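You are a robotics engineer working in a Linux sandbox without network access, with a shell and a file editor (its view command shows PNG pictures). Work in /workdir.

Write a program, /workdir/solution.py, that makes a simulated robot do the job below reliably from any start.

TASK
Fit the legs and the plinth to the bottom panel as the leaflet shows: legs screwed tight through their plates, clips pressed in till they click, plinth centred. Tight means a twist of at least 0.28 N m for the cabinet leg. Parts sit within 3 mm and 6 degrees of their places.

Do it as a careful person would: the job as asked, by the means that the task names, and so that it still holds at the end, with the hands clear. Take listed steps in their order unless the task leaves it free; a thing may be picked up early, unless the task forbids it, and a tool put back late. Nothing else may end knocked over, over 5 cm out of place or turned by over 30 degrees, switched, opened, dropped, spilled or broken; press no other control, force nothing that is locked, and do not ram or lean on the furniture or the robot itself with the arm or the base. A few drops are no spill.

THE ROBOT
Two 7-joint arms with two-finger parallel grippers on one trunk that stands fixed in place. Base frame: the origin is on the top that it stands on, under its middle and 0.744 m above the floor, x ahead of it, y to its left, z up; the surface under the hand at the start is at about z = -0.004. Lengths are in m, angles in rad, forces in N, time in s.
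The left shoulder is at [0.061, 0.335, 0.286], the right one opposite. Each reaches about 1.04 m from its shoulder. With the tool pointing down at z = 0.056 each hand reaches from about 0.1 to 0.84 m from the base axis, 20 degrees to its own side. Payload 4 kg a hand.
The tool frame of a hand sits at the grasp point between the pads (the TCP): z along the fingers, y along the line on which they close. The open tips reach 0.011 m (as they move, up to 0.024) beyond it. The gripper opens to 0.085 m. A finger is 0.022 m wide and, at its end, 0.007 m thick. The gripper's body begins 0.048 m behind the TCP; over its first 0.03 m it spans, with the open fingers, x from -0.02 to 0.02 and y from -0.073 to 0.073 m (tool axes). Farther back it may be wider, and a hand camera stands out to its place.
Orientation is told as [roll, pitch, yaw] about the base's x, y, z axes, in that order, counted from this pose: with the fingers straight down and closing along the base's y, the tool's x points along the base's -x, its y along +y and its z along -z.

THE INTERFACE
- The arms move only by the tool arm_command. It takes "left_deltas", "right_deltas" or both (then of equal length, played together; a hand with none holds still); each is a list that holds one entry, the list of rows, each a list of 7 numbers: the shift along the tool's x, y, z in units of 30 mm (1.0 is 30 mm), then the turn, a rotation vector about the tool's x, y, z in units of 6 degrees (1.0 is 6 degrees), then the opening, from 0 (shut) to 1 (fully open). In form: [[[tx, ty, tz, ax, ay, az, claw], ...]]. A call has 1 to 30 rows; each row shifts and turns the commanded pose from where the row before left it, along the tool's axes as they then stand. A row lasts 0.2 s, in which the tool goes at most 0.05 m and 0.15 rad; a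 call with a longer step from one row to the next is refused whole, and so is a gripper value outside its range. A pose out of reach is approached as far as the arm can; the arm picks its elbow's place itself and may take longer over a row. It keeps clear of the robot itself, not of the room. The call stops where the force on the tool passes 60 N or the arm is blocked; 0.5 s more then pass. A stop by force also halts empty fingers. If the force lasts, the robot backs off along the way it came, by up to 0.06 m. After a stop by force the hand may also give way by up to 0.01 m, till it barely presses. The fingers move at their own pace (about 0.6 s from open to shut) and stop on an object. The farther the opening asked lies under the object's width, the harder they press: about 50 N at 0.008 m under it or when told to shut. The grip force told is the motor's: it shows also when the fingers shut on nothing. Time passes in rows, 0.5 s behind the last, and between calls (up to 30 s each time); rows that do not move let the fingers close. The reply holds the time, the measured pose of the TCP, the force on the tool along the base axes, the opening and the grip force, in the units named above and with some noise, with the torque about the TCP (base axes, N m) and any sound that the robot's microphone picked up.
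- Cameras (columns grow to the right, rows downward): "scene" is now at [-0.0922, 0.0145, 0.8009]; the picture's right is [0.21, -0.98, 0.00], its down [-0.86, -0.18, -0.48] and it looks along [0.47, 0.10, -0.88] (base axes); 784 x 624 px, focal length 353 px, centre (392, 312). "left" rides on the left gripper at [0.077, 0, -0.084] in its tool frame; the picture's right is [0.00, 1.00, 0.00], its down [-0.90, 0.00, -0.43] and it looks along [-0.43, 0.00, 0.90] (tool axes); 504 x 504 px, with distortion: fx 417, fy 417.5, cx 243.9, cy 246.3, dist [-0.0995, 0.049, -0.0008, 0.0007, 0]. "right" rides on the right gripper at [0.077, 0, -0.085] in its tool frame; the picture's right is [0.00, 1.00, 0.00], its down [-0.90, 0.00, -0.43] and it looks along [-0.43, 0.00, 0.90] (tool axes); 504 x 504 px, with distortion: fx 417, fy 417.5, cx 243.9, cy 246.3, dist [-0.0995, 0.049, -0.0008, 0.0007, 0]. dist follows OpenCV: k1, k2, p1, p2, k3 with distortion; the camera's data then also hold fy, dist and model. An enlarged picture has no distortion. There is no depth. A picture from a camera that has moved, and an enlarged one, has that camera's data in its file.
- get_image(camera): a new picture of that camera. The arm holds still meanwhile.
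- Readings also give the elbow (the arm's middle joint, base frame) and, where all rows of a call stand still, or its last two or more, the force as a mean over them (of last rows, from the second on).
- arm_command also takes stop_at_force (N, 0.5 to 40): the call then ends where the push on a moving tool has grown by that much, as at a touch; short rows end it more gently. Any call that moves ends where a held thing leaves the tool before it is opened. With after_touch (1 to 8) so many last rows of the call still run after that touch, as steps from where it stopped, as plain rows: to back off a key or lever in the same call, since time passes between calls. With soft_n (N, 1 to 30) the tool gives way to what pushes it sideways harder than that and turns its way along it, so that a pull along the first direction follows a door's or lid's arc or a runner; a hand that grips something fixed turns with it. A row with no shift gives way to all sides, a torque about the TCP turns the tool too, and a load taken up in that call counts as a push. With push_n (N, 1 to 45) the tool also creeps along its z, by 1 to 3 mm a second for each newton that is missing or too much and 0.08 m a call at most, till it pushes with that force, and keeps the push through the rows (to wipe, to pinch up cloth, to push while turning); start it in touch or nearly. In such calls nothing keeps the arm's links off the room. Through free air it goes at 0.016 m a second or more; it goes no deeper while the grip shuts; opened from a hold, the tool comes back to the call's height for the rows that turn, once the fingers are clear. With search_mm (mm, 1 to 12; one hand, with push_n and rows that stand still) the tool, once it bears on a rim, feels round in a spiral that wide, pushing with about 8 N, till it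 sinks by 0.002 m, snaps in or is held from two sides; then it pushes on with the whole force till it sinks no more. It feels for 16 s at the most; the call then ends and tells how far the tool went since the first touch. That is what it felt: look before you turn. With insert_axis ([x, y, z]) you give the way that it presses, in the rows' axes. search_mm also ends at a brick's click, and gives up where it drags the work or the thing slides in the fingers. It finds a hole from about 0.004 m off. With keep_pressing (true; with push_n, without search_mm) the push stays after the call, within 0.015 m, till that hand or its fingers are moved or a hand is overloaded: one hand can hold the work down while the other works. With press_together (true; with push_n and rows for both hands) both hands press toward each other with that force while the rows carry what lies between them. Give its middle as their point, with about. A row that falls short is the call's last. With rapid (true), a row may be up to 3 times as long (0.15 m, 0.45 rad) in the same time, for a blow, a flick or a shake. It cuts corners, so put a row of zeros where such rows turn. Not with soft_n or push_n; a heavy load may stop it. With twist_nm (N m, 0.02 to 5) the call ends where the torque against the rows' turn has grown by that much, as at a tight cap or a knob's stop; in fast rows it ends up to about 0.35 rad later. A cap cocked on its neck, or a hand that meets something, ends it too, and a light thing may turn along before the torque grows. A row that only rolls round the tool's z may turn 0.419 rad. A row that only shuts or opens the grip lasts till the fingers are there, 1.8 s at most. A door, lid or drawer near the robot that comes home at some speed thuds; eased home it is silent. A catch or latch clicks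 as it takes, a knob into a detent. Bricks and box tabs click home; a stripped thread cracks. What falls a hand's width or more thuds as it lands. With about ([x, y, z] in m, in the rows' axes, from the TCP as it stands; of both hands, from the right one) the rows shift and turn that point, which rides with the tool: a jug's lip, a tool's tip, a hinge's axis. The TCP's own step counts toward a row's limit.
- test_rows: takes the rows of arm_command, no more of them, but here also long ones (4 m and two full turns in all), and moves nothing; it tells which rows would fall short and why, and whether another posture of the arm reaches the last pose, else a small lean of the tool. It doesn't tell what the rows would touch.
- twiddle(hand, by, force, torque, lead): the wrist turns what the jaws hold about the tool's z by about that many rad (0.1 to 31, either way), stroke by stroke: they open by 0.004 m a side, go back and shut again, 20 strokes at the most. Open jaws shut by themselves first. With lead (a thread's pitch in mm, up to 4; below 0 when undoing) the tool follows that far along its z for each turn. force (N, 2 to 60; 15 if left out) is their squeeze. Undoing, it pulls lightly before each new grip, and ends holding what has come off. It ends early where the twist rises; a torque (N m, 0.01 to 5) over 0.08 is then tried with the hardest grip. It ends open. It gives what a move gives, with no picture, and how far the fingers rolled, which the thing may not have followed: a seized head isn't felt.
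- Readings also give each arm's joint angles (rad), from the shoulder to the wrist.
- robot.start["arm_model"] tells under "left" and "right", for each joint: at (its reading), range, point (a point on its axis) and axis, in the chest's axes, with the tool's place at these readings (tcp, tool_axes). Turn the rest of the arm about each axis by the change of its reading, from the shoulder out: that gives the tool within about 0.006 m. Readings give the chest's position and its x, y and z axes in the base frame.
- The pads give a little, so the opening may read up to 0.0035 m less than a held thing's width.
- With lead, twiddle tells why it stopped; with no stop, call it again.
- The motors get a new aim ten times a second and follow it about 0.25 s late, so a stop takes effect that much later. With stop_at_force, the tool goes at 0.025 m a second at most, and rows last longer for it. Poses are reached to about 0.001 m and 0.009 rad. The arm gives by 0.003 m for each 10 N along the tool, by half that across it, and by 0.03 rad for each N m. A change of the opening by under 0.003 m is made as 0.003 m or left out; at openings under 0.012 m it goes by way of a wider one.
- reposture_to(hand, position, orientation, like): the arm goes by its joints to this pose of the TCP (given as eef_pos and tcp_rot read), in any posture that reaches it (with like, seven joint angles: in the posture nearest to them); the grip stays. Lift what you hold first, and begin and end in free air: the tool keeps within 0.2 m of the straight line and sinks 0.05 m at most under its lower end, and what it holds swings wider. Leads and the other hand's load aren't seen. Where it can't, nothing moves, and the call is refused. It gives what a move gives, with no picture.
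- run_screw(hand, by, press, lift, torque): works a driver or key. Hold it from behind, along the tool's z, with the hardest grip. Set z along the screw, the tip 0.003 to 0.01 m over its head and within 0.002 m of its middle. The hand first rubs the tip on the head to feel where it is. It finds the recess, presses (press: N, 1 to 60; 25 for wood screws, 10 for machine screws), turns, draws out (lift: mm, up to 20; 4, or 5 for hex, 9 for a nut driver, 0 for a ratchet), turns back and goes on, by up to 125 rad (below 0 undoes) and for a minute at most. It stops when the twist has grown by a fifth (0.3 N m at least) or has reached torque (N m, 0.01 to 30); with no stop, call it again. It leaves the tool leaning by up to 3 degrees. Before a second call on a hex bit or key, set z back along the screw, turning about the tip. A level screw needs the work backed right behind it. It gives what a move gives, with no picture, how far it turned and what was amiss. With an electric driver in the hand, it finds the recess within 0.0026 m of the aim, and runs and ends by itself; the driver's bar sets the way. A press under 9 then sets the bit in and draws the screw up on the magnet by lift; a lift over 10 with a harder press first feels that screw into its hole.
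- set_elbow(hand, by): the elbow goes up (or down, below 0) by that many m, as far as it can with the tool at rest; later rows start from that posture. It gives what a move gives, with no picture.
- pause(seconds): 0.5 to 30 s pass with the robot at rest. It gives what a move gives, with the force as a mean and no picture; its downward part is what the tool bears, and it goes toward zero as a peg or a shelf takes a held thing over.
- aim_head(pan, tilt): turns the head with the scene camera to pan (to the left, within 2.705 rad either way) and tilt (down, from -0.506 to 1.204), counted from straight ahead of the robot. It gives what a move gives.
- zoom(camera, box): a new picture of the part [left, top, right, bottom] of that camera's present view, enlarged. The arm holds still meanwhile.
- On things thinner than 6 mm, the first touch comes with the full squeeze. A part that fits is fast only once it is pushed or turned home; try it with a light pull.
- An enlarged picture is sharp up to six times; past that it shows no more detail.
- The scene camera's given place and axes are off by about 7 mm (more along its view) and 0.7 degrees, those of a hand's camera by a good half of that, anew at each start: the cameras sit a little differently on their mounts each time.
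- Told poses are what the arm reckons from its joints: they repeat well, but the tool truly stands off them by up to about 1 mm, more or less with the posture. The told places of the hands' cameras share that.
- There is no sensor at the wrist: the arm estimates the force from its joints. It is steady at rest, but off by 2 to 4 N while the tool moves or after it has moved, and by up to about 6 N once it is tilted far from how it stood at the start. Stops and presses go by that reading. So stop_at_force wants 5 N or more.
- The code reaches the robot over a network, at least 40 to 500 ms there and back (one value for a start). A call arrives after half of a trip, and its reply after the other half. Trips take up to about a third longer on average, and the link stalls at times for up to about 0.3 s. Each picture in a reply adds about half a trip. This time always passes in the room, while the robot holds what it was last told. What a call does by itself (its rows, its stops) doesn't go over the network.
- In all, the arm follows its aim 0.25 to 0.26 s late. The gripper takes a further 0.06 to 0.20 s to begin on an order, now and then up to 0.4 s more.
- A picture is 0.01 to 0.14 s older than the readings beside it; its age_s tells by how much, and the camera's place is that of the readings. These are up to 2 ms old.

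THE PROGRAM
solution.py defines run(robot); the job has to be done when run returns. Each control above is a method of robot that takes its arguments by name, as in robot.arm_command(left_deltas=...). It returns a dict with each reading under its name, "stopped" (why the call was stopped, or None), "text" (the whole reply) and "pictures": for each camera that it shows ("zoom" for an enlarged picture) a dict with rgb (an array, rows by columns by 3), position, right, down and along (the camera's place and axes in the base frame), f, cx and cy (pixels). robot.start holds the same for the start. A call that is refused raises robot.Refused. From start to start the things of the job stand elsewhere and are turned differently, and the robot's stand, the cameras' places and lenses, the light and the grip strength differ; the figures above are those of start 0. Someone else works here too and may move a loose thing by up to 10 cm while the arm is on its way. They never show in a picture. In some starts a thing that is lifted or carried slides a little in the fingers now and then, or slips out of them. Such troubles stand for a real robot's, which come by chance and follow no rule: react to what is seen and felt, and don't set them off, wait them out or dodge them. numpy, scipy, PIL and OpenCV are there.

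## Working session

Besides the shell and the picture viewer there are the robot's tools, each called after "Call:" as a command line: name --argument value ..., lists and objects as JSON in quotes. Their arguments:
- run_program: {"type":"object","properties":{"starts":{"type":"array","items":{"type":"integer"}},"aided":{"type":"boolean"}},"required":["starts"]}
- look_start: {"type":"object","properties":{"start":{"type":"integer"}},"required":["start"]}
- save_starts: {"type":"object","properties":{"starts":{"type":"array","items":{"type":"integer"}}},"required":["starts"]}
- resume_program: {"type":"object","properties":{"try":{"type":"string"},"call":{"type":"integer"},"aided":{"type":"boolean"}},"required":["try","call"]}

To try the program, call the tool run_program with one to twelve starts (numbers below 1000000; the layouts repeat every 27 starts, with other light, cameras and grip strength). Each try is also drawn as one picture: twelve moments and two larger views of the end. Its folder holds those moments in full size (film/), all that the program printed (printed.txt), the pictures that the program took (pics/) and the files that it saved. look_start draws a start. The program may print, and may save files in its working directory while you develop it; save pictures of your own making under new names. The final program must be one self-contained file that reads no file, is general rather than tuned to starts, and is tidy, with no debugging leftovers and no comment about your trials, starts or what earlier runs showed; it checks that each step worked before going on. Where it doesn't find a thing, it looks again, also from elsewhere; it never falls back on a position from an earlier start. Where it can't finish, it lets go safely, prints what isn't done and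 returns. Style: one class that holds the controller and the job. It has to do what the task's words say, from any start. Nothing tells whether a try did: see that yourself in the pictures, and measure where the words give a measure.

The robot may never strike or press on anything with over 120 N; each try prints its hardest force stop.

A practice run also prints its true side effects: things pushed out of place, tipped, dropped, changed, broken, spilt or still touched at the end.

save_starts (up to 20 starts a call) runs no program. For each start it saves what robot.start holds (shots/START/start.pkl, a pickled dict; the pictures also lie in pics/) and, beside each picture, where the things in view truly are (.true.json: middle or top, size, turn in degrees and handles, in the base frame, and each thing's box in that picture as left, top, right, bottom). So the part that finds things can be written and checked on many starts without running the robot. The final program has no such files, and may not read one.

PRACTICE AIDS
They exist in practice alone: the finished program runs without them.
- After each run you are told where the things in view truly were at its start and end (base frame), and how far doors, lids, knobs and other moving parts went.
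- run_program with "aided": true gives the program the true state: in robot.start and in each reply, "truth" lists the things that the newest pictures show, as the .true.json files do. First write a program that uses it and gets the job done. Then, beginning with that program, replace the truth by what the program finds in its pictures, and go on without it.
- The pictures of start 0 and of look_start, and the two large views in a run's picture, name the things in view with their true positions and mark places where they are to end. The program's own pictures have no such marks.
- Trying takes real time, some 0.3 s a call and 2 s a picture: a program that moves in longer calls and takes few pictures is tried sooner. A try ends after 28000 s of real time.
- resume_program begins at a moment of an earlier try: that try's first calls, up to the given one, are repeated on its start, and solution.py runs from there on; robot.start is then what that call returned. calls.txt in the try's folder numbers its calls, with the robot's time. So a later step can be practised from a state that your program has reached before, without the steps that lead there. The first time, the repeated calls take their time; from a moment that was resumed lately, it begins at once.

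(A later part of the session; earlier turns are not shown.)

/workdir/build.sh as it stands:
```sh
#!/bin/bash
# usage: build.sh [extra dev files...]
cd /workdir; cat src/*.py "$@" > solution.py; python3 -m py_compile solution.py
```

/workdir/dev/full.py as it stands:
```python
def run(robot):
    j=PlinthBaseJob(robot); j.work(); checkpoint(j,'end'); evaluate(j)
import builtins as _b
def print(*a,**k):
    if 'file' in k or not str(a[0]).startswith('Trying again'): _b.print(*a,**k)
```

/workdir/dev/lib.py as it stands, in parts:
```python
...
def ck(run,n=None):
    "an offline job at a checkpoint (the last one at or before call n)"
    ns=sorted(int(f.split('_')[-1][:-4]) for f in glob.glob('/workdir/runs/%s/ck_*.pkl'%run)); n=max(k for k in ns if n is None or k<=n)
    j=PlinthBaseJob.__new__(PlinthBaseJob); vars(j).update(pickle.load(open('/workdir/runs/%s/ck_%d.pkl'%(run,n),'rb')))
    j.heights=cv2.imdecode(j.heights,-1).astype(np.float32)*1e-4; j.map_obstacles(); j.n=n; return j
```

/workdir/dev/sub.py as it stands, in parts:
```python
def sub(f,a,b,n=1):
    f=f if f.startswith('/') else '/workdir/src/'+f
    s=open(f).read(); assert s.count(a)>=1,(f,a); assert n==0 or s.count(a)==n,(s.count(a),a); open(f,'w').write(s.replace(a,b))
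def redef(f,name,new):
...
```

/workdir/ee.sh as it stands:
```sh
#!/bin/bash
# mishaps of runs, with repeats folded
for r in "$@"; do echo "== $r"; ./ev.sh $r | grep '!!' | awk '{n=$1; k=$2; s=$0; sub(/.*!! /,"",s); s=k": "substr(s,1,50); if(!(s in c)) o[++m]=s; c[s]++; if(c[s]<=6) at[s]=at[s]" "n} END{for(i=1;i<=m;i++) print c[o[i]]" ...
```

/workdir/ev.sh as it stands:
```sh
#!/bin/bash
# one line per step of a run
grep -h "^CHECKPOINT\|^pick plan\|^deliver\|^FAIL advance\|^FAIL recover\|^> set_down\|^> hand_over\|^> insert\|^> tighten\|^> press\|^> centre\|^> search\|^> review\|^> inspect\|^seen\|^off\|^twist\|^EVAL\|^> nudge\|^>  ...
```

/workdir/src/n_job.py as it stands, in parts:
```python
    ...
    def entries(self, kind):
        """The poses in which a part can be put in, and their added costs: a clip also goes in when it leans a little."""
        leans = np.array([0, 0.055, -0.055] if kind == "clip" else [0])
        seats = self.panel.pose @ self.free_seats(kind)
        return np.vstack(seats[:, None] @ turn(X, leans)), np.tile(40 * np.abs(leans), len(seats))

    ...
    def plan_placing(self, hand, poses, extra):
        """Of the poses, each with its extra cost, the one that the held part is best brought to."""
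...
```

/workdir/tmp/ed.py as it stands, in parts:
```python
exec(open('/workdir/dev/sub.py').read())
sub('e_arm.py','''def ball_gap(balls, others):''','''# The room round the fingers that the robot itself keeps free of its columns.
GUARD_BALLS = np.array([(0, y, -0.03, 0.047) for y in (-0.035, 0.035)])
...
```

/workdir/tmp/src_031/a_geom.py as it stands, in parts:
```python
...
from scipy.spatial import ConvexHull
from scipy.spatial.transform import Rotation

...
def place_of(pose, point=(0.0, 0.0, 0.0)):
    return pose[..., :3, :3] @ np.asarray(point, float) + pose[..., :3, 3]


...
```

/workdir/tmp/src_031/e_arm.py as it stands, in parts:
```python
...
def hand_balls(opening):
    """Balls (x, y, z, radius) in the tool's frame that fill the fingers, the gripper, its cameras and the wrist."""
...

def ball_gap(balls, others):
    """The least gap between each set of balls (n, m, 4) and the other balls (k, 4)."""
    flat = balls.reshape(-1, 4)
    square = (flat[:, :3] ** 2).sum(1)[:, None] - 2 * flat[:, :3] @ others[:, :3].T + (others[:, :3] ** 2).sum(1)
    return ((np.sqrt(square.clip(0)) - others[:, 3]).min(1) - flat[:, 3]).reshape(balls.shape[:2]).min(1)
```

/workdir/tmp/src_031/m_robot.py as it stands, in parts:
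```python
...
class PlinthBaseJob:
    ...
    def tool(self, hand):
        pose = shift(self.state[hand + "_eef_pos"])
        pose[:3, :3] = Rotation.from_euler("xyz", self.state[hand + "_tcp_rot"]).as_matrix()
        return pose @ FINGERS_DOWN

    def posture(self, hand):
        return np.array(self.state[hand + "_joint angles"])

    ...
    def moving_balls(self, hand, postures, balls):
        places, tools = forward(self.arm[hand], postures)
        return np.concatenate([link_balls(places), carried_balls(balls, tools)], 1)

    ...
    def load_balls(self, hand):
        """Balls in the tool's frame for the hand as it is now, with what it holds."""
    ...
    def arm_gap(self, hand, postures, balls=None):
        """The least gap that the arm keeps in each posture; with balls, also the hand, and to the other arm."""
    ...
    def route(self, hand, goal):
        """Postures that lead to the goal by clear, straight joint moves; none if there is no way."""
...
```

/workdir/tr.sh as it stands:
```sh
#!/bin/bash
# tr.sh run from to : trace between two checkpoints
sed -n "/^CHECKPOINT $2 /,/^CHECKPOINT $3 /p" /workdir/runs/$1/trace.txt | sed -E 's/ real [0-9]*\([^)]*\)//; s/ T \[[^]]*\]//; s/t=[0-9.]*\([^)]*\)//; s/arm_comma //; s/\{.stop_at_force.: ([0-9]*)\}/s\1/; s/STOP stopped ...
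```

```bash
cd /workdir && ./build.sh dev/trace.py dev/full.py; rm -rf tmp/src_031; cp -r src tmp/src_031; df -h . | tail -1; du -sh runs
```

```text
/dev/vda        252G  5.9G   76G   8% /
4.2G	runs
```

Call:
run_program --starts '[49,51,53,27,30,34,36,50]' --aided true

```text
start 49: the program ran to its end; ended at 1683 s after 812 calls; force stops 0; side effects: none; picture: runs/031_start49/film.png
truly, at the start (base frame, m): bottom panel middle [0.403, 0.395, 0.007], turned -103.0 degrees; leg plate middle [0.577, 0.85, 0.013], turned 136.0 degrees; leg plate middle [0.693, 0.72, 0.013], turned -45.0 degrees; leg plate middle [0.314, 0.8, 0.013], turned 81.0 degrees; plinth board middle [0.561, 0.386, 0.043], turned -106.0 degrees; cabinet leg middle [0.47, 0.148, 0.016], turned 180.0 degrees; cabinet leg middle [0.448, 0.014, 0.015], turned -109.0 degrees; cabinet leg middle [0.252, 0.222, 0.016], turned -76.0 degrees; cabinet leg middle [0.211, 0.39, 0.016], turned -180.0 degrees; plinth clip middle [0.271, 0.558, 0.008], turned 39.0 degrees; plinth clip middle [0.724, 0.462, 0.008], turned 70.0 degrees; plate holder middle [0.486, 0.684, 0.006], turned -103.0 degrees; leg holder middle [0.333, 0.103, 0.019], turned -103.0 degrees; leaflet middle [0.631, 0.064, 0.131], turned -103.0 degrees; plinth rest middle [0.561, 0.386, 0.012], turned -106.0 degrees; bush plate middle [0.258, -0.213, 0.005], turned -103.0 degrees
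truly, at the end (base frame, m): bottom panel middle [0.401, 0.391, 0.007], turned -104.0 degrees; leg plate middle [0.323, 0.285, 0.021], turned -105.0 degrees; leg plate middle [0.42, 0.26, 0.021], turned -104.0 degrees; leg plate middle [0.383, 0.521, 0.021], turned 76.0 degrees; leg plate middle [0.48, 0.496, 0.021], turned 76.0 degrees; plinth board middle [0.316, 0.413, 0.057], turned 76.0 degrees; cabinet leg middle [0.422, 0.27, 0.051], turned -134.0 degrees; cabinet leg middle [0.478, 0.487, 0.051], turned -84.0 degrees; cabinet leg middle [0.325, 0.295, 0.051], turned -127.0 degrees; cabinet leg middle [0.381, 0.512, 0.051], turned -140.0 degrees; plinth clip middle [0.329, 0.461, 0.023], turned 76.0 degrees; plinth clip middle [0.304, 0.364, 0.023], turned -105.0 degrees; plinth rest middle [0.561, 0.386, 0.012], turned -106.0 degrees; plate holder middle [0.486, 0.684, 0.006], turned -103.0 degrees; leg holder middle [0.333, 0.103, 0.019], turned -103.0 degrees
All parts are fitted.
EVAL  plate xy1.4 z0 leg xy1.5 z0 clip xy1.3 z0 plinth xy0.8 z0

start 51: the program ran to its end; ended at 1735 s after 882 calls; force stops 0; side effects: none; picture: runs/031_start51/film.png
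truly, at the start (base frame, m): bottom panel middle [0.286, 0.305, 0.0], turned -84.0 degrees; leg plate middle [0.508, 0.679, 0.006], turned 125.0 degrees; leg plate middle [0.542, 0.362, 0.006], turned 28.0 degrees; leg plate middle [0.072, 0.601, 0.006], turned 150.0 degrees; leg plate middle [0.52, 0.5, 0.006], turned -64.0 degrees; plinth board middle [0.449, 0.298, 0.036], turned -91.0 degrees; cabinet leg middle [0.073, 0.179, 0.009], turned 60.0 degrees; cabinet leg middle [0.31, -0.159, 0.009], turned -123.0 degrees; cabinet leg middle [0.449, 0.049, 0.009], turned -88.0 degrees; cabinet leg middle [0.09, 0.052, 0.009], turned -171.0 degrees; plinth clip middle [0.312, 0.75, 0.001], turned 117.0 degrees; plinth clip middle [0.494, 0.573, 0.001], turned -91.0 degrees; leg holder middle [0.3, -0.006, 0.012], turned -89.0 degrees; leaflet middle [0.598, 0.027, 0.124], turned -89.0 degrees; plate holder middle [0.308, 0.594, -0.001], turned -89.0 degrees; plinth rest middle [0.449, 0.298, 0.005], turned -91.0 degrees
truly, at the end (base frame, m): bottom panel middle [0.289, 0.307, 0.0], turned -89.0 degrees; leg plate middle [0.236, 0.428, 0.014], turned 91.0 degrees; leg plate middle [0.341, 0.186, 0.014], turned -89.0 degrees; leg plate middle [0.242, 0.184, 0.014], turned -89.0 degrees; leg plate middle [0.336, 0.43, 0.014], turned 91.0 degrees; plinth board middle [0.202, 0.305, 0.05], turned -89.0 degrees; cabinet leg middle [0.337, 0.42, 0.044], turned 49.0 degrees; cabinet leg middle [0.237, 0.418, 0.044], turned -47.0 degrees; cabinet leg middle [0.242, 0.194, 0.044], turned -77.0 degrees; cabinet leg middle [0.342, 0.196, 0.044], turned -129.0 degrees; plinth clip middle [0.2, 0.355, 0.016], turned -88.0 degrees; plinth clip middle [0.202, 0.255,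 0.016], turned 92.0 degrees; plinth rest middle [0.446, 0.298, 0.005], turned -90.0 degrees; plate holder middle [0.308, 0.594, -0.001], turned -89.0 degrees; leg holder middle [0.3, -0.006, 0.012], turned -89.0 degrees
All parts are fitted.
EVAL  plate xy1.1 z0 leg xy1.1 z0 clip xy0.5 z0 plinth xy1.1 z0

start 53: the program ran to its end; ended at 1847 s after 890 calls; force stops 0; side effects: none; picture: runs/031_start53/film.png
truly, at the start (base frame, m): bottom panel middle [0.29, 0.15, 0.006], turned 97.0 degrees; leg plate middle [0.547, 0.283, 0.012], turned -142.0 degrees; leg plate middle [0.038, 0.557, 0.012], turned -19.0 degrees; leg plate middle [0.479, 0.494, 0.012], turned 75.0 degrees; leg plate middle [0.507, 0.374, 0.012], turned -14.0 degrees; plinth board middle [0.429, 0.205, 0.042], turned -81.0 degrees; cabinet leg middle [0.121, -0.188, 0.015], turned -42.0 degrees; cabinet leg middle [0.397, -0.301, 0.015], turned -87.0 degrees; cabinet leg middle [0.476, -0.129, 0.015], turned -145.0 degrees; cabinet leg middle [0.3, -0.292, 0.015], turned 30.0 degrees; plinth clip middle [0.412, 0.398, 0.008], turned -69.0 degrees; leg holder middle [0.342, -0.143, 0.018], turned -81.0 degrees; plinth rest middle [0.429, 0.205, 0.011], turned -81.0 degrees; leaflet middle [0.629, -0.077, 0.131], turned -81.0 degrees; plate holder middle [0.265, 0.452, 0.005], turned -81.0 degrees
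truly, at the end (base frame, m): bottom panel middle [0.293, 0.151, 0.006], turned 95.0 degrees; leg plate middle [0.352, 0.033, 0.02], turned -85.0 degrees; leg plate middle [0.234, 0.268, 0.02], turned 95.0 degrees; leg plate middle [0.334, 0.276, 0.02], turned 95.0 degrees; leg plate middle [0.253, 0.025, 0.02], turned -84.0 degrees; plinth board middle [0.381, 0.157, 0.056], turned -85.0 degrees; cabinet leg middle [0.252, 0.035, 0.05], turned -81.0 degrees; cabinet leg middle [0.234, 0.258, 0.05], turned -42.0 degrees; cabinet leg middle [0.352, 0.043, 0.05], turned -110.0 degrees; cabinet leg middle [0.334, 0.266, 0.05], turned 47.0 degrees; plinth clip middle [0.377, 0.208, 0.023], turned 94.0 degrees; plinth clip middle [0.385, 0.108, 0.023], turned -86.0 degrees; plinth rest middle [0.429, 0.205, 0.011], turned -81.0 degrees; leg holder middle [0.342, -0.143, 0.018], turned -81.0 degrees; plate holder middle [0.265, 0.452, 0.005], turned -81.0 degrees; leaflet middle [0.629, -0.077, 0.131], turned -81.0 degrees
All parts are fitted.
EVAL  plate xy1.9 z0 leg xy1.3 z0 clip xy0.9 z1 plinth xy1.7 z0

start 27: the program ran to its end; ended at 1732 s after 906 calls; force stops 1, the hardest at 70 N; side effects: none; picture: runs/031_start27/film.png
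truly, at the start (base frame, m): bottom panel middle [0.432, 0.187, 0.004], turned -145.0 degrees; leg plate middle [0.628, 0.608, 0.01], turned 54.0 degrees; leg plate middle [0.432, 0.398, 0.01], turned 165.0 degrees; leg plate middle [0.891, 0.21, 0.01], turned -58.0 degrees; leg plate middle [0.564, 0.49, 0.01], turned 159.0 degrees; plinth board middle [0.577, 0.083, 0.04], turned -144.0 degrees; cabinet leg middle [0.318, -0.058, 0.013], turned 176.0 degrees; cabinet leg middle [0.089, -0.126, 0.013], turned -125.0 degrees; cabinet leg middle [0.014, 0.132, 0.013], turned -177.0 degrees; cabinet leg middle [0.177, 0.254, 0.013], turned -166.0 degrees; plinth clip middle [0.731, 0.118, 0.006], turned -7.0 degrees; plinth clip middle [0.55, 0.341, 0.009], turned -69.0 degrees; leaflet middle [0.381, -0.213, 0.129], turned -145.0 degrees; leg holder middle [0.186, 0.015, 0.016], turned -145.0 degrees; plinth rest middle [0.577, 0.083, 0.009], turned -144.0 degrees; plate holder middle [0.687, 0.346, 0.003], turned -145.0 degrees
truly, at the end (base frame, m): bottom panel middle [0.44, 0.176, 0.004], turned -143.0 degrees; leg plate middle [0.313, 0.142, 0.018], turned -143.0 degrees; leg plate middle [0.373, 0.062, 0.018], turned -143.0 degrees; leg plate middle [0.507, 0.289, 0.018], turned 37.0 degrees; leg plate middle [0.567, 0.209, 0.018], turned 37.0 degrees; plinth board middle [0.387, 0.246, 0.054], turned -143.0 degrees; cabinet leg middle [0.5, 0.283, 0.048], turned -122.0 degrees; cabinet leg middle [0.381, 0.068, 0.048], turned -151.0 degrees; cabinet leg middle [0.321, 0.148, 0.048], turned 147.0 degrees; cabinet leg middle [0.56, 0.204, 0.048], turned -168.0 degrees; plinth clip middle [0.427, 0.276, 0.021], turned -143.0 degrees; plinth clip middle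 [0.347, 0.216, 0.021], turned 38.0 degrees; plinth rest middle [0.577, 0.083, 0.009], turned -144.0 degrees; plate holder middle [0.687, 0.346, 0.003], turned -145.0 degrees; leaflet middle [0.381, -0.213, 0.129], turned -145.0 degrees; leg holder middle [0.186, 0.015, 0.016], turned -145.0 degrees
All parts are fitted.
EVAL  plate xy0.9 z0 leg xy0.8 z0 clip xy0.4 z1 plinth xy0.3 z0

start 30: the program ran to its end; ended at 2018 s after 1083 calls; force stops 0; side effects: none; picture: runs/031_start30/film.png
truly, at the start (base frame, m): bottom panel middle [0.32, 0.004, 0.002], turned -88.0 degrees; leg plate middle [0.563, 0.269, 0.008], turned 96.0 degrees; leg plate middle [0.549, 0.052, 0.008], turned -51.0 degrees; leg plate middle [0.472, 0.466, 0.008], turned 80.0 degrees; plinth board middle [0.455, 0.051, 0.038], turned -87.0 degrees; cabinet leg middle [0.166, -0.291, 0.011], turned 168.0 degrees; cabinet leg middle [0.319, -0.461, 0.011], turned 54.0 degrees; cabinet leg middle [0.417, -0.254, 0.011], turned -123.0 degrees; cabinet leg middle [0.477, -0.39, 0.011], turned 5.0 degrees; plinth clip middle [0.164, 0.219, 0.003], turned -121.0 degrees; plinth clip middle [0.066, 0.067, 0.003], turned 100.0 degrees; leaflet middle [0.612, -0.258, 0.126], turned -88.0 degrees; plinth rest middle [0.455, 0.051, 0.007], turned -87.0 degrees; leg holder middle [0.317, -0.286, 0.014], turned -98.0 degrees; plate holder middle [0.309, 0.302, 0.001], turned -88.0 degrees
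truly, at the end (base frame, m): bottom panel middle [0.321, 0.005, 0.002], turned -90.0 degrees; leg plate middle [0.271, -0.117, 0.016], turned -90.0 degrees; leg plate middle [0.372, -0.117, 0.016], turned -90.0 degrees; leg plate middle [0.27, 0.126, 0.016], turned 89.0 degrees; leg plate middle [0.37, 0.126, 0.016], turned 90.0 degrees; plinth board middle [0.233, 0.004, 0.052], turned -90.0 degrees; cabinet leg middle [0.372, -0.107, 0.046], turned 81.0 degrees; cabinet leg middle [0.37, 0.117, 0.046], turned -87.0 degrees; cabinet leg middle [0.272, -0.108, 0.046], turned 89.0 degrees; cabinet leg middle [0.27, 0.116, 0.046], turned -3.0 degrees; plinth clip middle [0.233, 0.054, 0.018], turned 90.0 degrees; plinth clip middle [0.233, -0.046, 0.018], turned 90.0 degrees; plinth rest middle [0.454, 0.051, 0.007], turned -87.0 degrees; plate holder middle [0.309, 0.302, 0.001], turned -88.0 degrees; leg holder middle [0.317, -0.286, 0.014], turned -98.0 degrees; leaflet middle [0.612, -0.258, 0.126], turned -88.0 degrees
All parts are fitted.
EVAL  plate xy1.1 z0 leg xy1.4 z0 clip xy1.0 z0 plinth xy1.0 z0

start 34: the program ran to its end; ended at 1508 s after 867 calls; force stops 0; side effects: none; picture: runs/031_start34/film.png
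truly, at the start (base frame, m): bottom panel middle [0.372, 0.222, -0.001], turned 81.0 degrees; leg plate middle [0.221, 0.514, 0.005], turned -85.0 degrees; leg plate middle [0.704, 0.362, 0.005], turned -93.0 degrees; leg plate middle [0.422, 0.554, 0.011], turned -97.0 degrees; leg plate middle [0.208, 0.194, 0.005], turned 105.0 degrees; plinth board middle [0.535, 0.214, 0.035], turned -98.0 degrees; cabinet leg middle [0.487, -0.023, 0.008], turned 105.0 degrees; cabinet leg middle [0.458, -0.144, 0.008], turned -160.0 degrees; cabinet leg middle [0.14, -0.123, 0.008], turned 47.0 degrees; cabinet leg middle [0.117, 0.031, 0.008], turned 76.0 degrees; plinth clip middle [0.669, 0.523, 0.001], turned -100.0 degrees; plinth clip middle [0.352, 0.696, 0.001], turned -24.0 degrees; leg holder middle [0.324, -0.094, 0.011], turned -97.0 degrees; plinth rest middle [0.535, 0.214, 0.004], turned -98.0 degrees; plate holder middle [0.415, 0.499, -0.002], turned -97.0 degrees; leaflet middle [0.628, -0.106, 0.124], turned -97.0 degrees
truly, at the end (base frame, m): bottom panel middle [0.371, 0.225, -0.001], turned 76.0 degrees; leg plate middle [0.391, 0.095, 0.013], turned -104.0 degrees; leg plate middle [0.293, 0.119, 0.013], turned -104.0 degrees; leg plate middle [0.449, 0.332, 0.013], turned 76.0 degrees; leg plate middle [0.351, 0.356, 0.013], turned 76.0 degrees; plinth board middle [0.457, 0.203, 0.049], turned -104.0 degrees; cabinet leg middle [0.35, 0.346, 0.043], turned -114.0 degrees; cabinet leg middle [0.393, 0.105, 0.043], turned 119.0 degrees; cabinet leg middle [0.296, 0.129, 0.043], turned 159.0 degrees; cabinet leg middle [0.447, 0.322, 0.043], turned -151.0 degrees; plinth clip middle [0.469, 0.253, 0.016], turned -104.0 degrees; plinth clip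 middle [0.445, 0.156, 0.016], turned 76.0 degrees; plinth rest middle [0.534, 0.214, 0.004], turned -98.0 degrees; plate holder middle [0.415, 0.499, -0.002], turned -97.0 degrees; leg holder middle [0.324, -0.094, 0.011], turned -97.0 degrees; leaflet middle [0.628, -0.106, 0.124], turned -97.0 degrees
All parts are fitted.
EVAL  plate xy1.3 z0 leg xy1.0 z0 clip xy1.1 z1 plinth xy0.9 z0

start 36: the program did not end by itself; ended at 840 s after 473 calls; force stops 0; side effects: none; picture: runs/031_start36/film.png
truly, at the start (base frame, m): bottom panel middle [0.298, -0.099, 0.007], turned 90.0 degrees; leg plate middle [0.459, 0.153, 0.013], turned 176.0 degrees; leg plate middle [0.41, 0.342, 0.013], turned -176.0 degrees; leg plate middle [0.06, 0.194, 0.013], turned 49.0 degrees; leg plate middle [0.565, 0.168, 0.013], turned 55.0 degrees; plinth board middle [0.448, -0.049, 0.043], turned -89.0 degrees; cabinet leg middle [0.267, -0.532, 0.016], turned -134.0 degrees; cabinet leg middle [0.446, -0.43, 0.016], turned 17.0 degrees; cabinet leg middle [0.425, -0.346, 0.016], turned -167.0 degrees; plinth clip middle [0.144, 0.062, 0.008], turned -172.0 degrees; plinth clip middle [0.113, -0.114, 0.008], turned -103.0 degrees; bush plate middle [0.331, -0.724, 0.005], turned -87.0 degrees; jig fence middle [0.419, -0.774, 0.006], turned -87.0 degrees; plinth rest middle [0.448, -0.049, 0.012], turned -89.0 degrees; leaflet middle [0.602, -0.353, 0.131], turned -87.0 degrees; leg holder middle [0.278, -0.384, 0.019], turned -91.0 degrees
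truly, at the end (base frame, m): bottom panel middle [0.306, -0.103, 0.007], turned 87.0 degrees; leg plate middle [0.261, 0.021, 0.021], turned 87.0 degrees; leg plate middle [0.361, 0.016, 0.021], turned 88.0 degrees; leg plate middle [0.25, -0.223, 0.021], turned -93.0 degrees; leg plate middle [0.35, -0.228, 0.021], turned -92.0 degrees; plinth board middle [0.448, -0.049, 0.043], turned -89.0 degrees; cabinet leg middle [0.261, 0.011, 0.055], turned -21.0 degrees; cabinet leg middle [0.35, -0.218, 0.055], turned -124.0 degrees; cabinet leg middle [0.25, -0.213, 0.055], turned 106.0 degrees; cabinet leg middle [0.361, 0.006, 0.051], turned -99.0 degrees; plinth clip middle [0.144, 0.062, 0.008], turned -172.0 degrees; plinth clip middle [0.113, -0.114, 0.008], turned -103.0 degrees; plinth rest middle [0.448, -0.049, 0.012], turned -89.0 degrees; plate holder middle [0.295, 0.201, 0.006], turned -87.0 degrees; leg holder middle [0.278, -0.384, 0.019], turned -91.0 degrees

start 50: the program ran to its end; ended at 1434 s after 816 calls; force stops 0; side effects: none; picture: runs/031_start50/film.png
truly, at the start (base frame, m): bottom panel middle [0.44, 0.203, 0.007], turned -146.0 degrees; leg plate middle [0.732, 0.23, 0.015], turned 156.0 degrees; leg plate middle [0.524, 0.593, 0.013], turned 17.0 degrees; leg plate middle [0.902, 0.262, 0.013], turned 19.0 degrees; leg plate middle [0.646, 0.335, 0.019], turned -145.0 degrees; plinth board middle [0.537, 0.095, 0.043], turned -144.0 degrees; cabinet leg middle [0.257, 0.351, 0.016], turned 52.0 degrees; cabinet leg middle [0.114, -0.103, 0.016], turned 128.0 degrees; cabinet leg middle [0.275, -0.075, 0.016], turned -105.0 degrees; cabinet leg middle [0.194, 0.22, 0.016], turned -122.0 degrees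; plinth clip middle [0.823, 0.431, 0.009], turned 67.0 degrees; plinth clip middle [0.399, 0.435, 0.009], turned 9.0 degrees; leaflet middle [0.366, -0.196, 0.132], turned -143.0 degrees; plinth rest middle [0.537, 0.095, 0.012], turned -144.0 degrees; leg holder middle [0.171, 0.027, 0.019], turned 35.0 degrees; plate holder middle [0.674, 0.354, 0.006], turned -145.0 degrees
truly, at the end (base frame, m): bottom panel middle [0.445, 0.194, 0.007], turned -150.0 degrees; leg plate middle [0.526, 0.298, 0.021], turned 30.0 degrees; leg plate middle [0.576, 0.211, 0.021], turned 29.0 degrees; leg plate middle [0.314, 0.177, 0.021], turned -151.0 degrees; leg plate middle [0.365, 0.09, 0.021], turned -150.0 degrees; plinth board middle [0.402, 0.27, 0.057], turned -150.0 degrees; cabinet leg middle [0.373, 0.095, 0.051], turned 83.0 degrees; cabinet leg middle [0.567, 0.206, 0.051], turned 95.0 degrees; cabinet leg middle [0.517, 0.293, 0.051], turned -94.0 degrees; cabinet leg middle [0.323, 0.182, 0.051], turned -134.0 degrees; plinth clip middle [0.358, 0.246, 0.024], turned 29.0 degrees; plinth clip middle [0.445, 0.295, 0.024], turned 30.0 degrees; plinth rest middle [0.537, 0.094, 0.012], turned -144.0 degrees; plate holder middle [0.674, 0.354, 0.006], turned -145.0 degrees; leg holder middle [0.171, 0.027, 0.019], turned 35.0 degrees; leaflet middle [0.366, -0.196, 0.132], turned -143.0 degrees
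All parts are fitted.
EVAL  plate xy0.9 z0 leg xy0.7 z0 clip xy0.8 z1 plinth xy1.0 z0
```

```bash
cd /workdir; cat runs/031_start36/printed.txt | tail -20; tail -5 runs/031_start36/trace.txt | cut -c1-200; tail -3 runs/031_start36/calls.txt; dmesg 2>/dev/null | tail -5; free -m; ./ee.sh 031_start{49,51,53,27,30,34,36,50}
```

```text
   view 159 right scan pics/521_zoom.png
panel p=(0.3 0.9 0.1) r=(-0.0 -0.0 -0.3) 0.84
CHECKPOINT 473 leg
> advance leg
> tighten ('leg', array([ 0.351, -0.217,  0.04 ]))
471 838.6 s zoom
472 840.0 s arm_command
473 840.2 s zoom
               total        used        free      shared  buff/cache   available
Mem:            3984         356        3527          13         339        3627
Swap:              0           0           0
== 031_start49
1x clip: the clip has been moved @ 592
1x clip: the clip is not where it was @ 667
== 031_start51
1x leg: no clear way for the right arm @ 249
1x clip: the clip has slid in the fingers @ 746
1x plinth: the plinth has slid in the fingers @ 788
== 031_start53
6x leg: the leg has slid in the fingers @ 208 214 336 342 348 353
11x leg: no clear way for the right arm @ 247 251 253 255 257 259
2x plinth: the plinth has slid in the fingers @ 805 809
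== 031_start27
2x plate: the panel is not where it was @ 109 191
== 031_start30
1x plate: the plate does not go in @ 117
2x clip: stopped (right hand): the held thing left the tool @ 795 951
2x clip: the clip is not where it was @ 800 977
1x clip: the clip has slid in the fingers @ 839
1x clip: stopped in row 5 (right hand): the held thing left @ 958
== 031_start34
1x plate: the leg is not where it was @ 61
1x clip: the fingers did not close on the part @ 670
1x clip: the clip is not where it was @ 737
== 031_start36
1x plate: a plate is not in its seat @ 231
1x leg: the leg is not where it was @ 358
== 031_start50
1x plate: the panel is not where it was @ 114
```

```bash
cd /workdir && head -16 src/a_geom.py; python3 - <<'EOF'
exec(open('dev/sub.py').read())
redef('e_arm.py','ball_gap','''
def ball_gap(balls, others):
    """The least gap between each set of balls (n, m, 4) and the other balls (k, 4)."""
    flat = balls.reshape(-1, 4)
    gaps = [(cdist(batch[:, :3], others[:, :3]) - others[:, 3]).min(1) - batch[:, 3]
            for batch in np.array_split(flat, len(flat) * len(others) // 100000 + 1)]
    return np.concatenate(gaps).reshape(balls.shape[:2]).min(1)
''')
sub('a_geom.py','from scipy.spatial.transform','from scipy.spatial.distance import cdist\nfrom scipy.spatial.transform')
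EOF
export OMP_NUM_THREADS=1; python3 dev/t51.py; grep -n "STOP" runs/031_start27/trace.txt | grep -v "changed by as much\|torque" | cut -c1-400; ./ev.sh 031_start53 | sed -n 10,40p | cut -c1-110
```

```text
import functools
import itertools
from types import SimpleNamespace

import cv2
import numpy as np
from scipy.ndimage import distance_transform_edt
from scipy.sparse.csgraph import dijkstra
from scipy.spatial import ConvexHull
from scipy.spatial.transform import Rotation

HANDS = ("left", "right")
X, Y, Z = np.eye(3)
FINGERS_DOWN = np.diag([-1.0, 1.0, -1.0, 1.0])


91
129
164 51.0 11.390578746795654
185 77.0 14.518551111221313
517 394.0 41.66064739227295
62:   #55 t=84.6(+3.3) real 78(+2.0) reposture r p [0.1972, -0.4488, 1.2855] F [-1.3, 1.8, -1.9] T [0.51, -0.73, -0.23] w 0.0853 0.1 dq 0.80 off 0.24 q [ 0.01  0.12  2.33  0.39  0.42 -0.6  -1.99] STOP stopped (right hand): the force on the tool passed its limit at 70 N (the readings are from after the stop); the commanded pose is now the measured one {'stopped (right hand)': 'the force on the tool
185 plate review
192 plate
192 plate
192 plate
192 plate
192 leg @0.478,-0.143 0.58/0.90 pick r 0.4/0.4
208 leg insert !! the leg has slid in the fingers
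214 leg insert !! the leg has slid in the fingers
218 leg insert (-0.5 -0.5 2.7)
230 leg @0.137,-0.194 0.50/0.83 pick r 0.8/0.8
247 leg insert !! no clear way for the right arm
251 leg insert !! no clear way for the right arm
253 leg insert !! no clear way for the right arm
255 leg insert !! no clear way for the right arm
257 leg insert !! no clear way for the right arm
259 leg insert !! no clear way for the right arm
261 leg insert !! no clear way for the right arm
263 leg insert !! no clear way for the right arm
265 leg insert !! no clear way for the right arm
267 leg insert !! no clear way for the right arm
269 leg insert !! no clear way for the right arm
271 leg insert (1.1 -1.4 29.6) (-1.6 -0.4 1.7)
290 leg @0.316,-0.293 0.60/0.88 pick l 1.9/1.9
309 leg insert (-1.7 -0.3 3.3)
322 leg @0.382,-0.303 0.53/0.85 pick r 0.7/0.7
336 leg insert !! the leg has slid in the fingers
342 leg [inf 7 None] set_down !! the leg has slid in the fingers
348 leg insert !! the leg has slid in the fingers
353 leg [inf 8 None] set_down !! the leg has slid in the fingers
358 leg insert (0.8 0.0 32.2) (0.2 -0.4 4.1)
377 leg review
```

```bash
cd /workdir && sed -n 50,75p runs/031_start27/trace.txt | sed -E 's/ real [0-9]*\([^)]*\)//; s/ T \[[^]]*\]//' | cut -c1-190; cat > dev/t52.py <<'EOF'
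exec(open('dev/lib.py').read()); log=lambda *a:None
j=ck('031_start27',80); print(j.bench, j.top)
q=np.array([0.01,0.12,2.33,0.39,0.42,-0.6,-1.99]); B=j.moving_balls('right',q[None],hand_balls(0.085))[0]
g=j.bench.back-B[:,:3]@j.bench.way-B[:,3]; print(np.sort(g)[:4],B[g.argmin()], j.arm_gap('right',q[None],hand_balls(0.085)))
print('shoulder to wall',j.bench.back-j.arm['right'].points[0]@j.bench.way)
EOF
python3 dev/t52.py; cat runs/0[23]*/trace.txt | grep -o "dq [0-9.]* off [0-9.]*" | awk '{if($4>0.15) c++; if($4>0.5) d++; n++} END{print n,c,d}'; sed -n 1,100p src/e_arm.py | sed -n 4,100p
```

```text
   #45 t=55.9(+3.1) reposture l p [0.3715, 0.1213, 0.4288] F [-1.6, 0.8, -0.4] w 0.0853 0.1 dq 0.67 off 0.06 q [ 0.39 -0.04 -0.01  1.57 -0.23  1.38  0.39]  
   #46 t=59.2(+3.3) reposture l p [0.5057, 0.5075, 0.4426] F [-1.0, 0.0, -1.8] w 0.0853 0.1 dq 0.73 off 0.04 q [-0.31  0.14  0.04  1.34  0.05  1.31 -0.17]  
   view 21 left scan pics/056_zoom.png
   #48 t=61.5(+2.3) arm_comma l p [0.5664, 0.4736, 0.4397] F [-0.9, 0.5, -1.4] w 0.0853 0.0   
   view 22 left scan pics/058_zoom.png
   #50 t=63.9(+2.4) arm_comma l p [0.5427, 0.5676, 0.4387] F [-0.9, -0.3, -0.6] w 0.0853 0.1   
   view 23 left scan pics/060_zoom.png
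> scan [ 0.057 -0.389  0.03 ] 0.52
> make_room right 
   #52 t=70.4(+6.5) reposture r p [0.1959, -0.149, 1.2599] F [-0.4, -0.6, -3.5] w 0.0853 0.0 dq 0.69 off 0.04 q [ 0.88 -0.1  -0.02  0.39 -0.04  0.31  0.62]  
   #53 t=75.8(+5.4) reposture r p [0.1146, -0.2592, 1.3045] F [0.6, -0.9, -3.8] w 0.0853 0.1 dq 1.58 off 0.09 q [ 0.71  0.07  1.42  0.22  0.04 -0.53 -0.94]  
   #54 t=81.3(+5.5) reposture r p [0.4572, -0.0659, 1.001] F [0.5, -1.2, -1.2] w 0.0853 0.1 dq 1.63 off 0.26 q [ 0.62  0.25  2.79  0.05  0.3  -1.38 -2.53]  
   #55 t=84.6(+3.3) reposture r p [0.1972, -0.4488, 1.2855] F [-1.3, 1.8, -1.9] w 0.0853 0.1 dq 0.80 off 0.24 q [ 0.01  0.12  2.33  0.39  0.42 -0.6  -1.99] STOP stopped (right hand): the for
FAIL make_room stopped (right hand): the force on the tool passed its limit at 70 N (the readings are from after the stop); the commanded pose is now the measured one
FAIL scan stopped (right hand): the force on the tool passed its limit at 70 N (the readings are from after the stop); the commanded pose is now the measured one
> scan [-0.097 -0.038  0.03 ] 0.52
   #56 t=88.2(+3.6) reposture l p [0.4354, 0.1459, 0.4] F [0.2, -0.6, -0.9] w 0.0853 0.0 dq 0.65 off 0.05 q [ 0.2   0.13 -0.02  1.47 -0.32  1.42  0.57]  
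   #57 t=90.9(+2.7) reposture l p [0.0827, -0.0016, 0.4021] F [1.1, -1.1, 0.0] w 0.0853 0.1 dq 0.70 off 0.29 q [ 0.61 -0.01 -0.29  1.77 -0.65  1.51  1.22]  
   view 24 left scan pics/071_zoom.png
   #59 t=92.4(+1.5) arm_comma l p [0.0154, -0.0014, 0.4275] F [0.0, -0.4, -0.7] w 0.0853 0.1   
   view 25 left scan pics/073_zoom.png
   #61 t=94.1(+1.7) arm_comma l p [0.0817, -0.0742, 0.3961] F [0.2, 0.1, -0.8] w 0.0853 0.0   
   view 26 left scan pics/076_zoom.png
> scan [0.432 0.186 0.038] 0.36
   #63 t=127.8(+33.7) reposture l p [0.4108, 0.2222, 0.2912] F [-0.1, 1.5, -1.6] w 0.0853 0.0 dq 0.66 off 0.09 q [ 0.12  0.02  0.09  1.96 -0.37  0.99  1.2 ]  
   view 27 left scan pics/079_zoom.png
namespace(way=array([ 0.5736, -0.8192,  0.    ]), along=array([0.8192, 0.5736, 0.    ]), front=np.float64(-0.2869999999999998), back=np.float64(0.5110000000000009)) -0.0029485272758052166
[0.0059 0.0073 0.0074 0.0089] [ 0.1543 -0.4927  1.2629  0.013 ] [-0.0091]
shoulder to wall 0.20640451205163485
6188 106 12

FULL_OPENING = 0.085
PAD_BALLS = np.r_[0:11, 24:35]


def other_hand(hand):
    return HANDS[hand == "left"]


def make_arm(model, chest):
    """The arm's joint axes and tool pose with all joints at zero, where it stands straight up."""
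    pose, points, axes = chest, [], []
    for at, point, axis in zip(model["at"], np.array(model["point"]), unit(np.array(model["axis"]))):
        points.append(place_of(pose, point))
        axes.append(pose[:3, :3] @ axis)
        pose = pose @ shift(point) @ turn(axis, -at) @ shift(-point)
    tool = shift(model["tcp"])
    tool[:3, :3] = Rotation.from_matrix(np.transpose(model["tool_axes"])).as_matrix()
    low, high = np.transpose(model["range"])
    return SimpleNamespace(points=np.array(points), axes=np.array(axes), tool=pose @ tool, low=low, high=high,
                           sense=np.sign(np.sum(axes, 1)))


def forward(arm, angles):
    """For postures (n, 7): the joints' places (n, 7, 3) and the tool's poses (n, 4, 4)."""
    pose, places = np.tile(np.eye(4), (len(angles), 1, 1)), []
    for point, axis, angle in zip(arm.points, arm.axes, np.transpose(angles)):
        places.append(place_of(pose, point))
        pose = pose @ (shift(point) @ turn(axis, angle) @ shift(-point))
    return np.stack(places, 1), pose @ arm.tool


def solve_posture(arm, poses, swing):
    """Postures for tool poses (n, 4, 4), the elbow swung aside from its top by swing; and their room to the limits."""
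    shoulder, elbow, wrist = arm.points[[1, 3, 5], 2]
    upper, fore = elbow - shoulder, wrist - elbow
    span = place_of(poses, (0, 0, wrist - arm.tool[2, 3])) - [*arm.points[0, :2], shoulder]
    far, way = length(span), unit(span)
    bend = np.arccos(((far ** 2 - upper ** 2 - fore ** 2) / (2 * upper * fore)).clip(-1, 1))
    rise = np.arctan2(fore * np.sin(bend), upper + fore * np.cos(bend))[:, None]
    top = unit(Z - way * way[:, 2:])
    swing = np.broadcast_to(swing, far.shape)[:, None]
    up = np.cos(rise) * way + np.sin(rise) * (np.cos(swing) * top + np.sin(swing) * np.cross(way, top))
    out = span - upper * up
    lean = np.where(((out - up * (out * up).sum(1, keepdims=True))[:, :2] * up[:, :2]).sum(1) >= 0, 1, -1)
    q1, q2 = heading(up * lean[:, None]), lean * np.arccos(up[:, 2].clip(-1, 1))
    frame = (turn(Z, q1) @ turn(Y, q2))[:, :3, :3]
    q3 = heading(np.einsum("nji,nj->ni", frame, out))
    frame = frame @ (turn(Z, q3) @ turn(Y, bend))[:, :3, :3]
    rest = np.swapaxes(frame, 1, 2) @ poses[:, :3, :3] @ arm.tool[:3, :3].T
    flip = np.where(np.abs(heading(rest[:, :, 2])) < 2.0, 1, -1)
    q5, q6 = heading(rest[:, :, 2] * flip[:, None]), flip * np.arccos(rest[:, 2, 2].clip(-1, 1))
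    q7 = np.arctan2(flip * rest[:, 2, 1], -flip * rest[:, 2, 0])
    angles = np.stack([q1, q2, q3, bend, q5, q6, q7], 1) * arm.sense
    return angles, np.minimum(np.minimum(angles - arm.low, arm.high - angles).min(1), bend - 0.2)


def hand_balls(opening):
    """Balls (x, y, z, radius) in the tool's frame that fill the fingers, the gripper, its cameras and the wrist."""
    y, z = opening * 500, finger_reach(opening) * 1e3
    half = [(x, y + 3.3, z - back, 4) for x, back in ((-6, 4), (0, 4), (6, 4), (-7.3, 9), (7.3, 9), (-7.3, 15),
                                                      (7.3, 15), (-7.3, 23), (7.3, 23), (-7.3, 32), (7.3, 32))]
    half += [(0, y + 7, z - 19, 7.5), (0, y + 8, z - 29, 9)]
    half += [(x, y + 11, z - 46, 13) for x in (-7, 7)] + [(x, y / 2 + 12, z / 2 - 57, 14) for x in (-7, 7)]
    half += [(0, y + 20, z - 53, 11), (0, 0.6 * y + 40, z / 2 - 57, 12), (0, 0.3 * y + 53, -76, 16), (0, 42, -88, 20)]
    half += [(0, 20, -75, 26), (81, 10, -92, 27), (58, 25, -168, 28)]
    middle = [(0, 0, -105, 39), (0, 0, -135, 42), (45, 0, -120, 25), (0, 0, -170, 48), (0, 0, -215, 48),
              (0, 0, -260, 52), (0, 0, -310, 62)]
    return np.vstack([half, np.multiply(half, [1, -1, 1, 1]), middle]) * 1e-3


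def carried_balls(balls, poses):
    centres = apply(poses, balls[:, :3])
    return np.concatenate([centres, np.broadcast_to(balls[:, 3:], centres.shape[:-1] + (1,))], -1)


def link_balls(places):
    """Balls (n, m, 4) that fill the upper arm and the forearm."""
    balls = []
    for a, b, parts in ((1, 3, ((0.2, 62), (0.4, 52), (0.6, 52), (0.8, 62), (1, 75))),
                        (3, 5, ((0.2, 62), (0.4, 52), (0.6, 48), (0.8, 52)))):
        for share, radius in parts:
            balls.append(np.c_[places[:, a] + share * (places[:, b] - places[:, a]), np.full(len(places), radius * 1e-3)])
    return np.stack(balls, 1)


def column_balls(arm, above=0.0):
    """Balls that fill the column on which the arm stands, and so much room above it."""
    x, y, top = *arm.points[0, :2], arm.points[1, 2]
    return np.array([(x, y, z, 0.052) for z in np.arange(0, top - 0.05, 0.03)]
                    + [(x, y, top + z, 0.072) for z in np.arange(0, above + 0.01, 0.05)])


MAST_BALLS = np.vstack([np.linspace((-0.015, 0, 0.12, 0.035), (-0.19, 0, 0.75, 0.06), 20),
                        [(0, 0, 0.015, 0.055), (0.035, 0, 0.07, 0.04), (-0.04, 0, 0.08, 0.05), (-0.1, 0, 0.8, 0.15)]])
# The room round the fingers that the robot itself keeps free of its columns.
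GUARD_BALLS = np.array([(0, y, -0.03, 0.047) for y in (-0.035, 0.035)])
```

```bash
cd /workdir && ./tr.sh 031_start53 230 253 | tail -12 | cut -c1-100;  grep -A22 "^CHECKPOINT 271" runs/031_start53/trace.txt | grep repos | sed -E 's/ real [0-9]*\([^)]*\)//; s/ T \[[^]]*\]//; s/ F \[[^]]*\]//' ; cat > dev/t52.py <<'EOF'
exec(open('dev/lib.py').read()); log=lambda *a:None
for run,n in (('031_start53',247),('031_start53',251),('031_start51',249)):
    j=ck(run,n); h='right'; H=j.held[h]
    poses,extra=j.entries('leg'); p=j.plan_placing(h,poses,extra)
    b=j.load_balls(h)
    print(run,j.posture(h),p.over,j.posture('left'),j.arm_gap(h,np.array([j.posture(h),p.over]),b),'wall',j.bench.back-j.arm[h].points[0]@j.bench.way,'front',place_of(j.tool(h))@j.bench.way-j.bench.front,place_of(p.goal)@j.bench.way-j.bench.front)
    print(np.round(j.arm_gap(h,np.linspace(j.posture(h),p.over,15),b),3),[len(j.route(h,p.over)) for _ in range(6)])
EOF
export OMP_NUM_THREADS=1; python3 dev/t52.py; grep "^in hand\|^CHECK\|^pick plan" runs/031_start53/trace.txt | sed -n '/CHECKPOINT 322/,/CHECKPOINT 377/p'
```

```text
FAIL deliver no clear way for the right arm
FAIL advance no clear way for the right arm
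#250  r p [0.072 -0.1686 0.1091] F [0.9 -0.8 -1.4] w 0.042 76.8   
#251  r p [0.0721 -0.1688 0.1589] F [1.2 0.8 -1.5] w 0.042 76.5   
CHECKPOINT 251 leg
view 95 right look_at
in hand p=(-0.3 -0.2 0.1) r=(0.1 0.1 -0.1) 0.72
FAIL insert no clear way for the right arm
FAIL deliver no clear way for the right arm
FAIL advance no clear way for the right arm
#253  r p [0.0721 -0.1688 0.1586] F [1.2 0.6 -1.3] w 0.042 76.0   
CHECKPOINT 253 leg
   #273 t=493.9(+5.1) reposture r p [0.0864, -0.0718, 0.2882] w 0.042 76.5 dq 0.80 off 0.04 q [ 2.47 -0.09 -0.14  2.49  0.94  1.26 -2.32]  
   #274 t=500.5(+6.6) reposture r p [0.2494, 0.0225, 0.1858] w 0.042 76.4 dq 2.27 off 0.01 q [ 0.2   0.38 -0.79  2.05 -0.1   0.62 -2.03]  
031_start53 [ 2.609  0.848  0.401  2.194  0.241  1.086 -2.765] [ 1.2058  0.6033 -0.      1.5055 -0.2391  0.7353 -2.505 ] [-0.583 -0.152  0.016  1.752  0.     1.398 -2.499] [0.0293 0.0394] wall 0.7223520332258343 front 0.11738737703194148 0.33479925076619566
[ 0.029  0.009 -0.015 -0.042 -0.075 -0.081 -0.052 -0.043 -0.035 -0.029 -0.019 -0.003  0.018  0.028  0.039] [0, 0, 0, 0, 0, 0]
031_start53 [ 2.63   0.707  0.433  2.194  0.276  1.218 -2.74 ] [ 1.0366  0.6976  0.      1.3311 -0.3099  0.8273 -2.3092] [-1.597  0.447  0.003  0.703  0.     1.698 -2.501] [0.0214 0.0394] wall 0.7223520332258343 front 0.11735781514971555 0.4347530928969899
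[ 0.021 -0.007 -0.034 -0.061 -0.082 -0.053 -0.045 -0.029 -0.013 -0.012 -0.005  0.007  0.009  0.023  0.039] [0, 0, 0, 0, 0, 0]
CHECKPOINT 322 leg
pick plan right 0.7 of 0.7 w41 [0. 0. 0.] p=(-10.3 0.0 65.7) r=(0.0 -50.0 0.0)
CHECKPOINT 336 leg
in hand p=(0.1 0.0 -0.3) r=(0.2 1.9 -0.0) 0.85
in hand p=(-50.4 0.2 -8.3) r=(-0.0 28.6 -0.0) 0.39
CHECKPOINT 342 leg
in hand p=(13.4 0.9 -6.0) r=(0.8 -14.2 0.2) 0.26
in hand p=(40.3 -0.1 30.9) r=(-0.1 -28.2 0.0) 0.84
CHECKPOINT 348 leg
in hand p=(0.3 -0.3 -0.1) r=(0.2 -0.2 -0.1) 0.87
in hand p=(-50.1 0.4 -8.4) r=(0.2 28.9 -0.1) 0.35
CHECKPOINT 353 leg
in hand p=(-16.4 0.2 -3.0) r=(0.2 14.0 -0.1) 0.26
in hand p=(41.6 -0.5 25.7) r=(-0.2 -28.6 0.2) 0.38
CHECKPOINT 358 leg
in hand p=(0.9 -0.4 6.0) r=(-0.1 -0.2 -0.0) 0.85
in hand p=(-0.4 -0.5 -0.0) r=(-0.0 0.2 -0.1) 0.84
in hand p=(0.3 -0.2 -0.0) r=(-0.0 -0.1 -0.1) 0.83
in hand p=(0.1 -0.4 0.3) r=(-0.1 -0.6 -0.1) 0.82
in hand p=(0.7 -0.2 -0.1) r=(0.0 -0.2 -0.1) 0.68
CHECKPOINT 377 legTraceback (most recent call last):
  File "/workdir/dev/t52.py", line 4, in <module>
    poses,extra=j.entries('leg'); p=j.plan_placing(h,poses,extra)
                                    ~~~~~~~~~~~~~~^^^^^^^^^^^^^^^
  File "/workdir/tmp/all.py", line 1730, in plan_placing
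    held, ways = self.held[hand], SAME_WAYS[self.held[hand].kind]
                                            ^^^^^^^^^^^^^^^^^^^^
AttributeError: 'NoneType' object has no attribute 'kind'
```

```bash
cd /workdir && sed -n '/CHECKPOINT 336/,/CHECKPOINT 377/p' runs/031_start53/trace.txt | grep "view" | head -8 | awk '{print $2}' | paste -sd' ' > tmp/n.txt; python3 dev/v.py 031_start53 $(cut -d' ' -f1-3 tmp/n.txt); cat dev/v.py | head -20; ./tr.sh 031_start51 249 9999 | head -14 | cut -c1-100
```

```text
# usage: v.py run n1 n2 ...  : recorded views with the believed things drawn in
exec(open('/workdir/dev/lib.py').read())
run=sorted(glob.glob('/workdir/runs/'+sys.argv[1]+'*'))[0]; R={d['n']:d for d in records(run)}; ims=[]
ns=[int(a) for a in sys.argv[2:] if a.isdigit()] or [n for n,d in R.items() if d['why'] in sys.argv[2:]]
for n in ns:
    d=R[n]; v=unpack(d); e=R.get(n+1,d)
    items=[(SHAPES[p['kind']],p['pose']) for p in e['parts']]
    h=e['held'].get(d['camera']) or d['held'].get(d['camera'])
    if h and d['held'].get(d['camera']): items.append((SHAPES[h['kind']],v.tool@h['pose']))
    im=draw(v,[] if 'raw' in sys.argv else items); cv2.putText(im,'%d %s'%(n,d['why']),(4,16),0,0.55,(255,0,255),2); ims.append(im)
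c=min(len(ims),4 if len(ims)>6 else 3); sheet(ims,c,size=min(504,1400//c))
CHECKPOINT 249 leg
#251  l p [0.1079 0.1304 0.1439] F [-0.2 -1.2 0.7] w 0.0848 0.1   
view 96 left scan
#253  l p [0.1081 0.1645 0.1499] F [-1.6 -1.1 0.8] w 0.0848 0.0   
view 97 left scan
#255  l p [0.0724 0.1308 0.1409] F [-0.4 -0.6 1.3] w 0.0848 0.1   
view 98 left scan
seen leg p=(82.9 191.4 5.5) r=(91.7 41.9 -101.7) 0.47 0.71 moved [-0.0392 -1.848  -2.263 ]
pick plan right 1.0 of 5.0 w41 [0. 0. 0.] p=(-13.3 0.0 59.3) r=(0.0 -80.0 0.0)
#257  r p [-0.4675 -0.1437 0.4969] F [0.1 -1.3 -0.9] w 0.0551 0.0   
FAIL pick no clear way for the right arm
FAIL advance no clear way for the right arm
CHECKPOINT 258 leg
view 99 left scan
```

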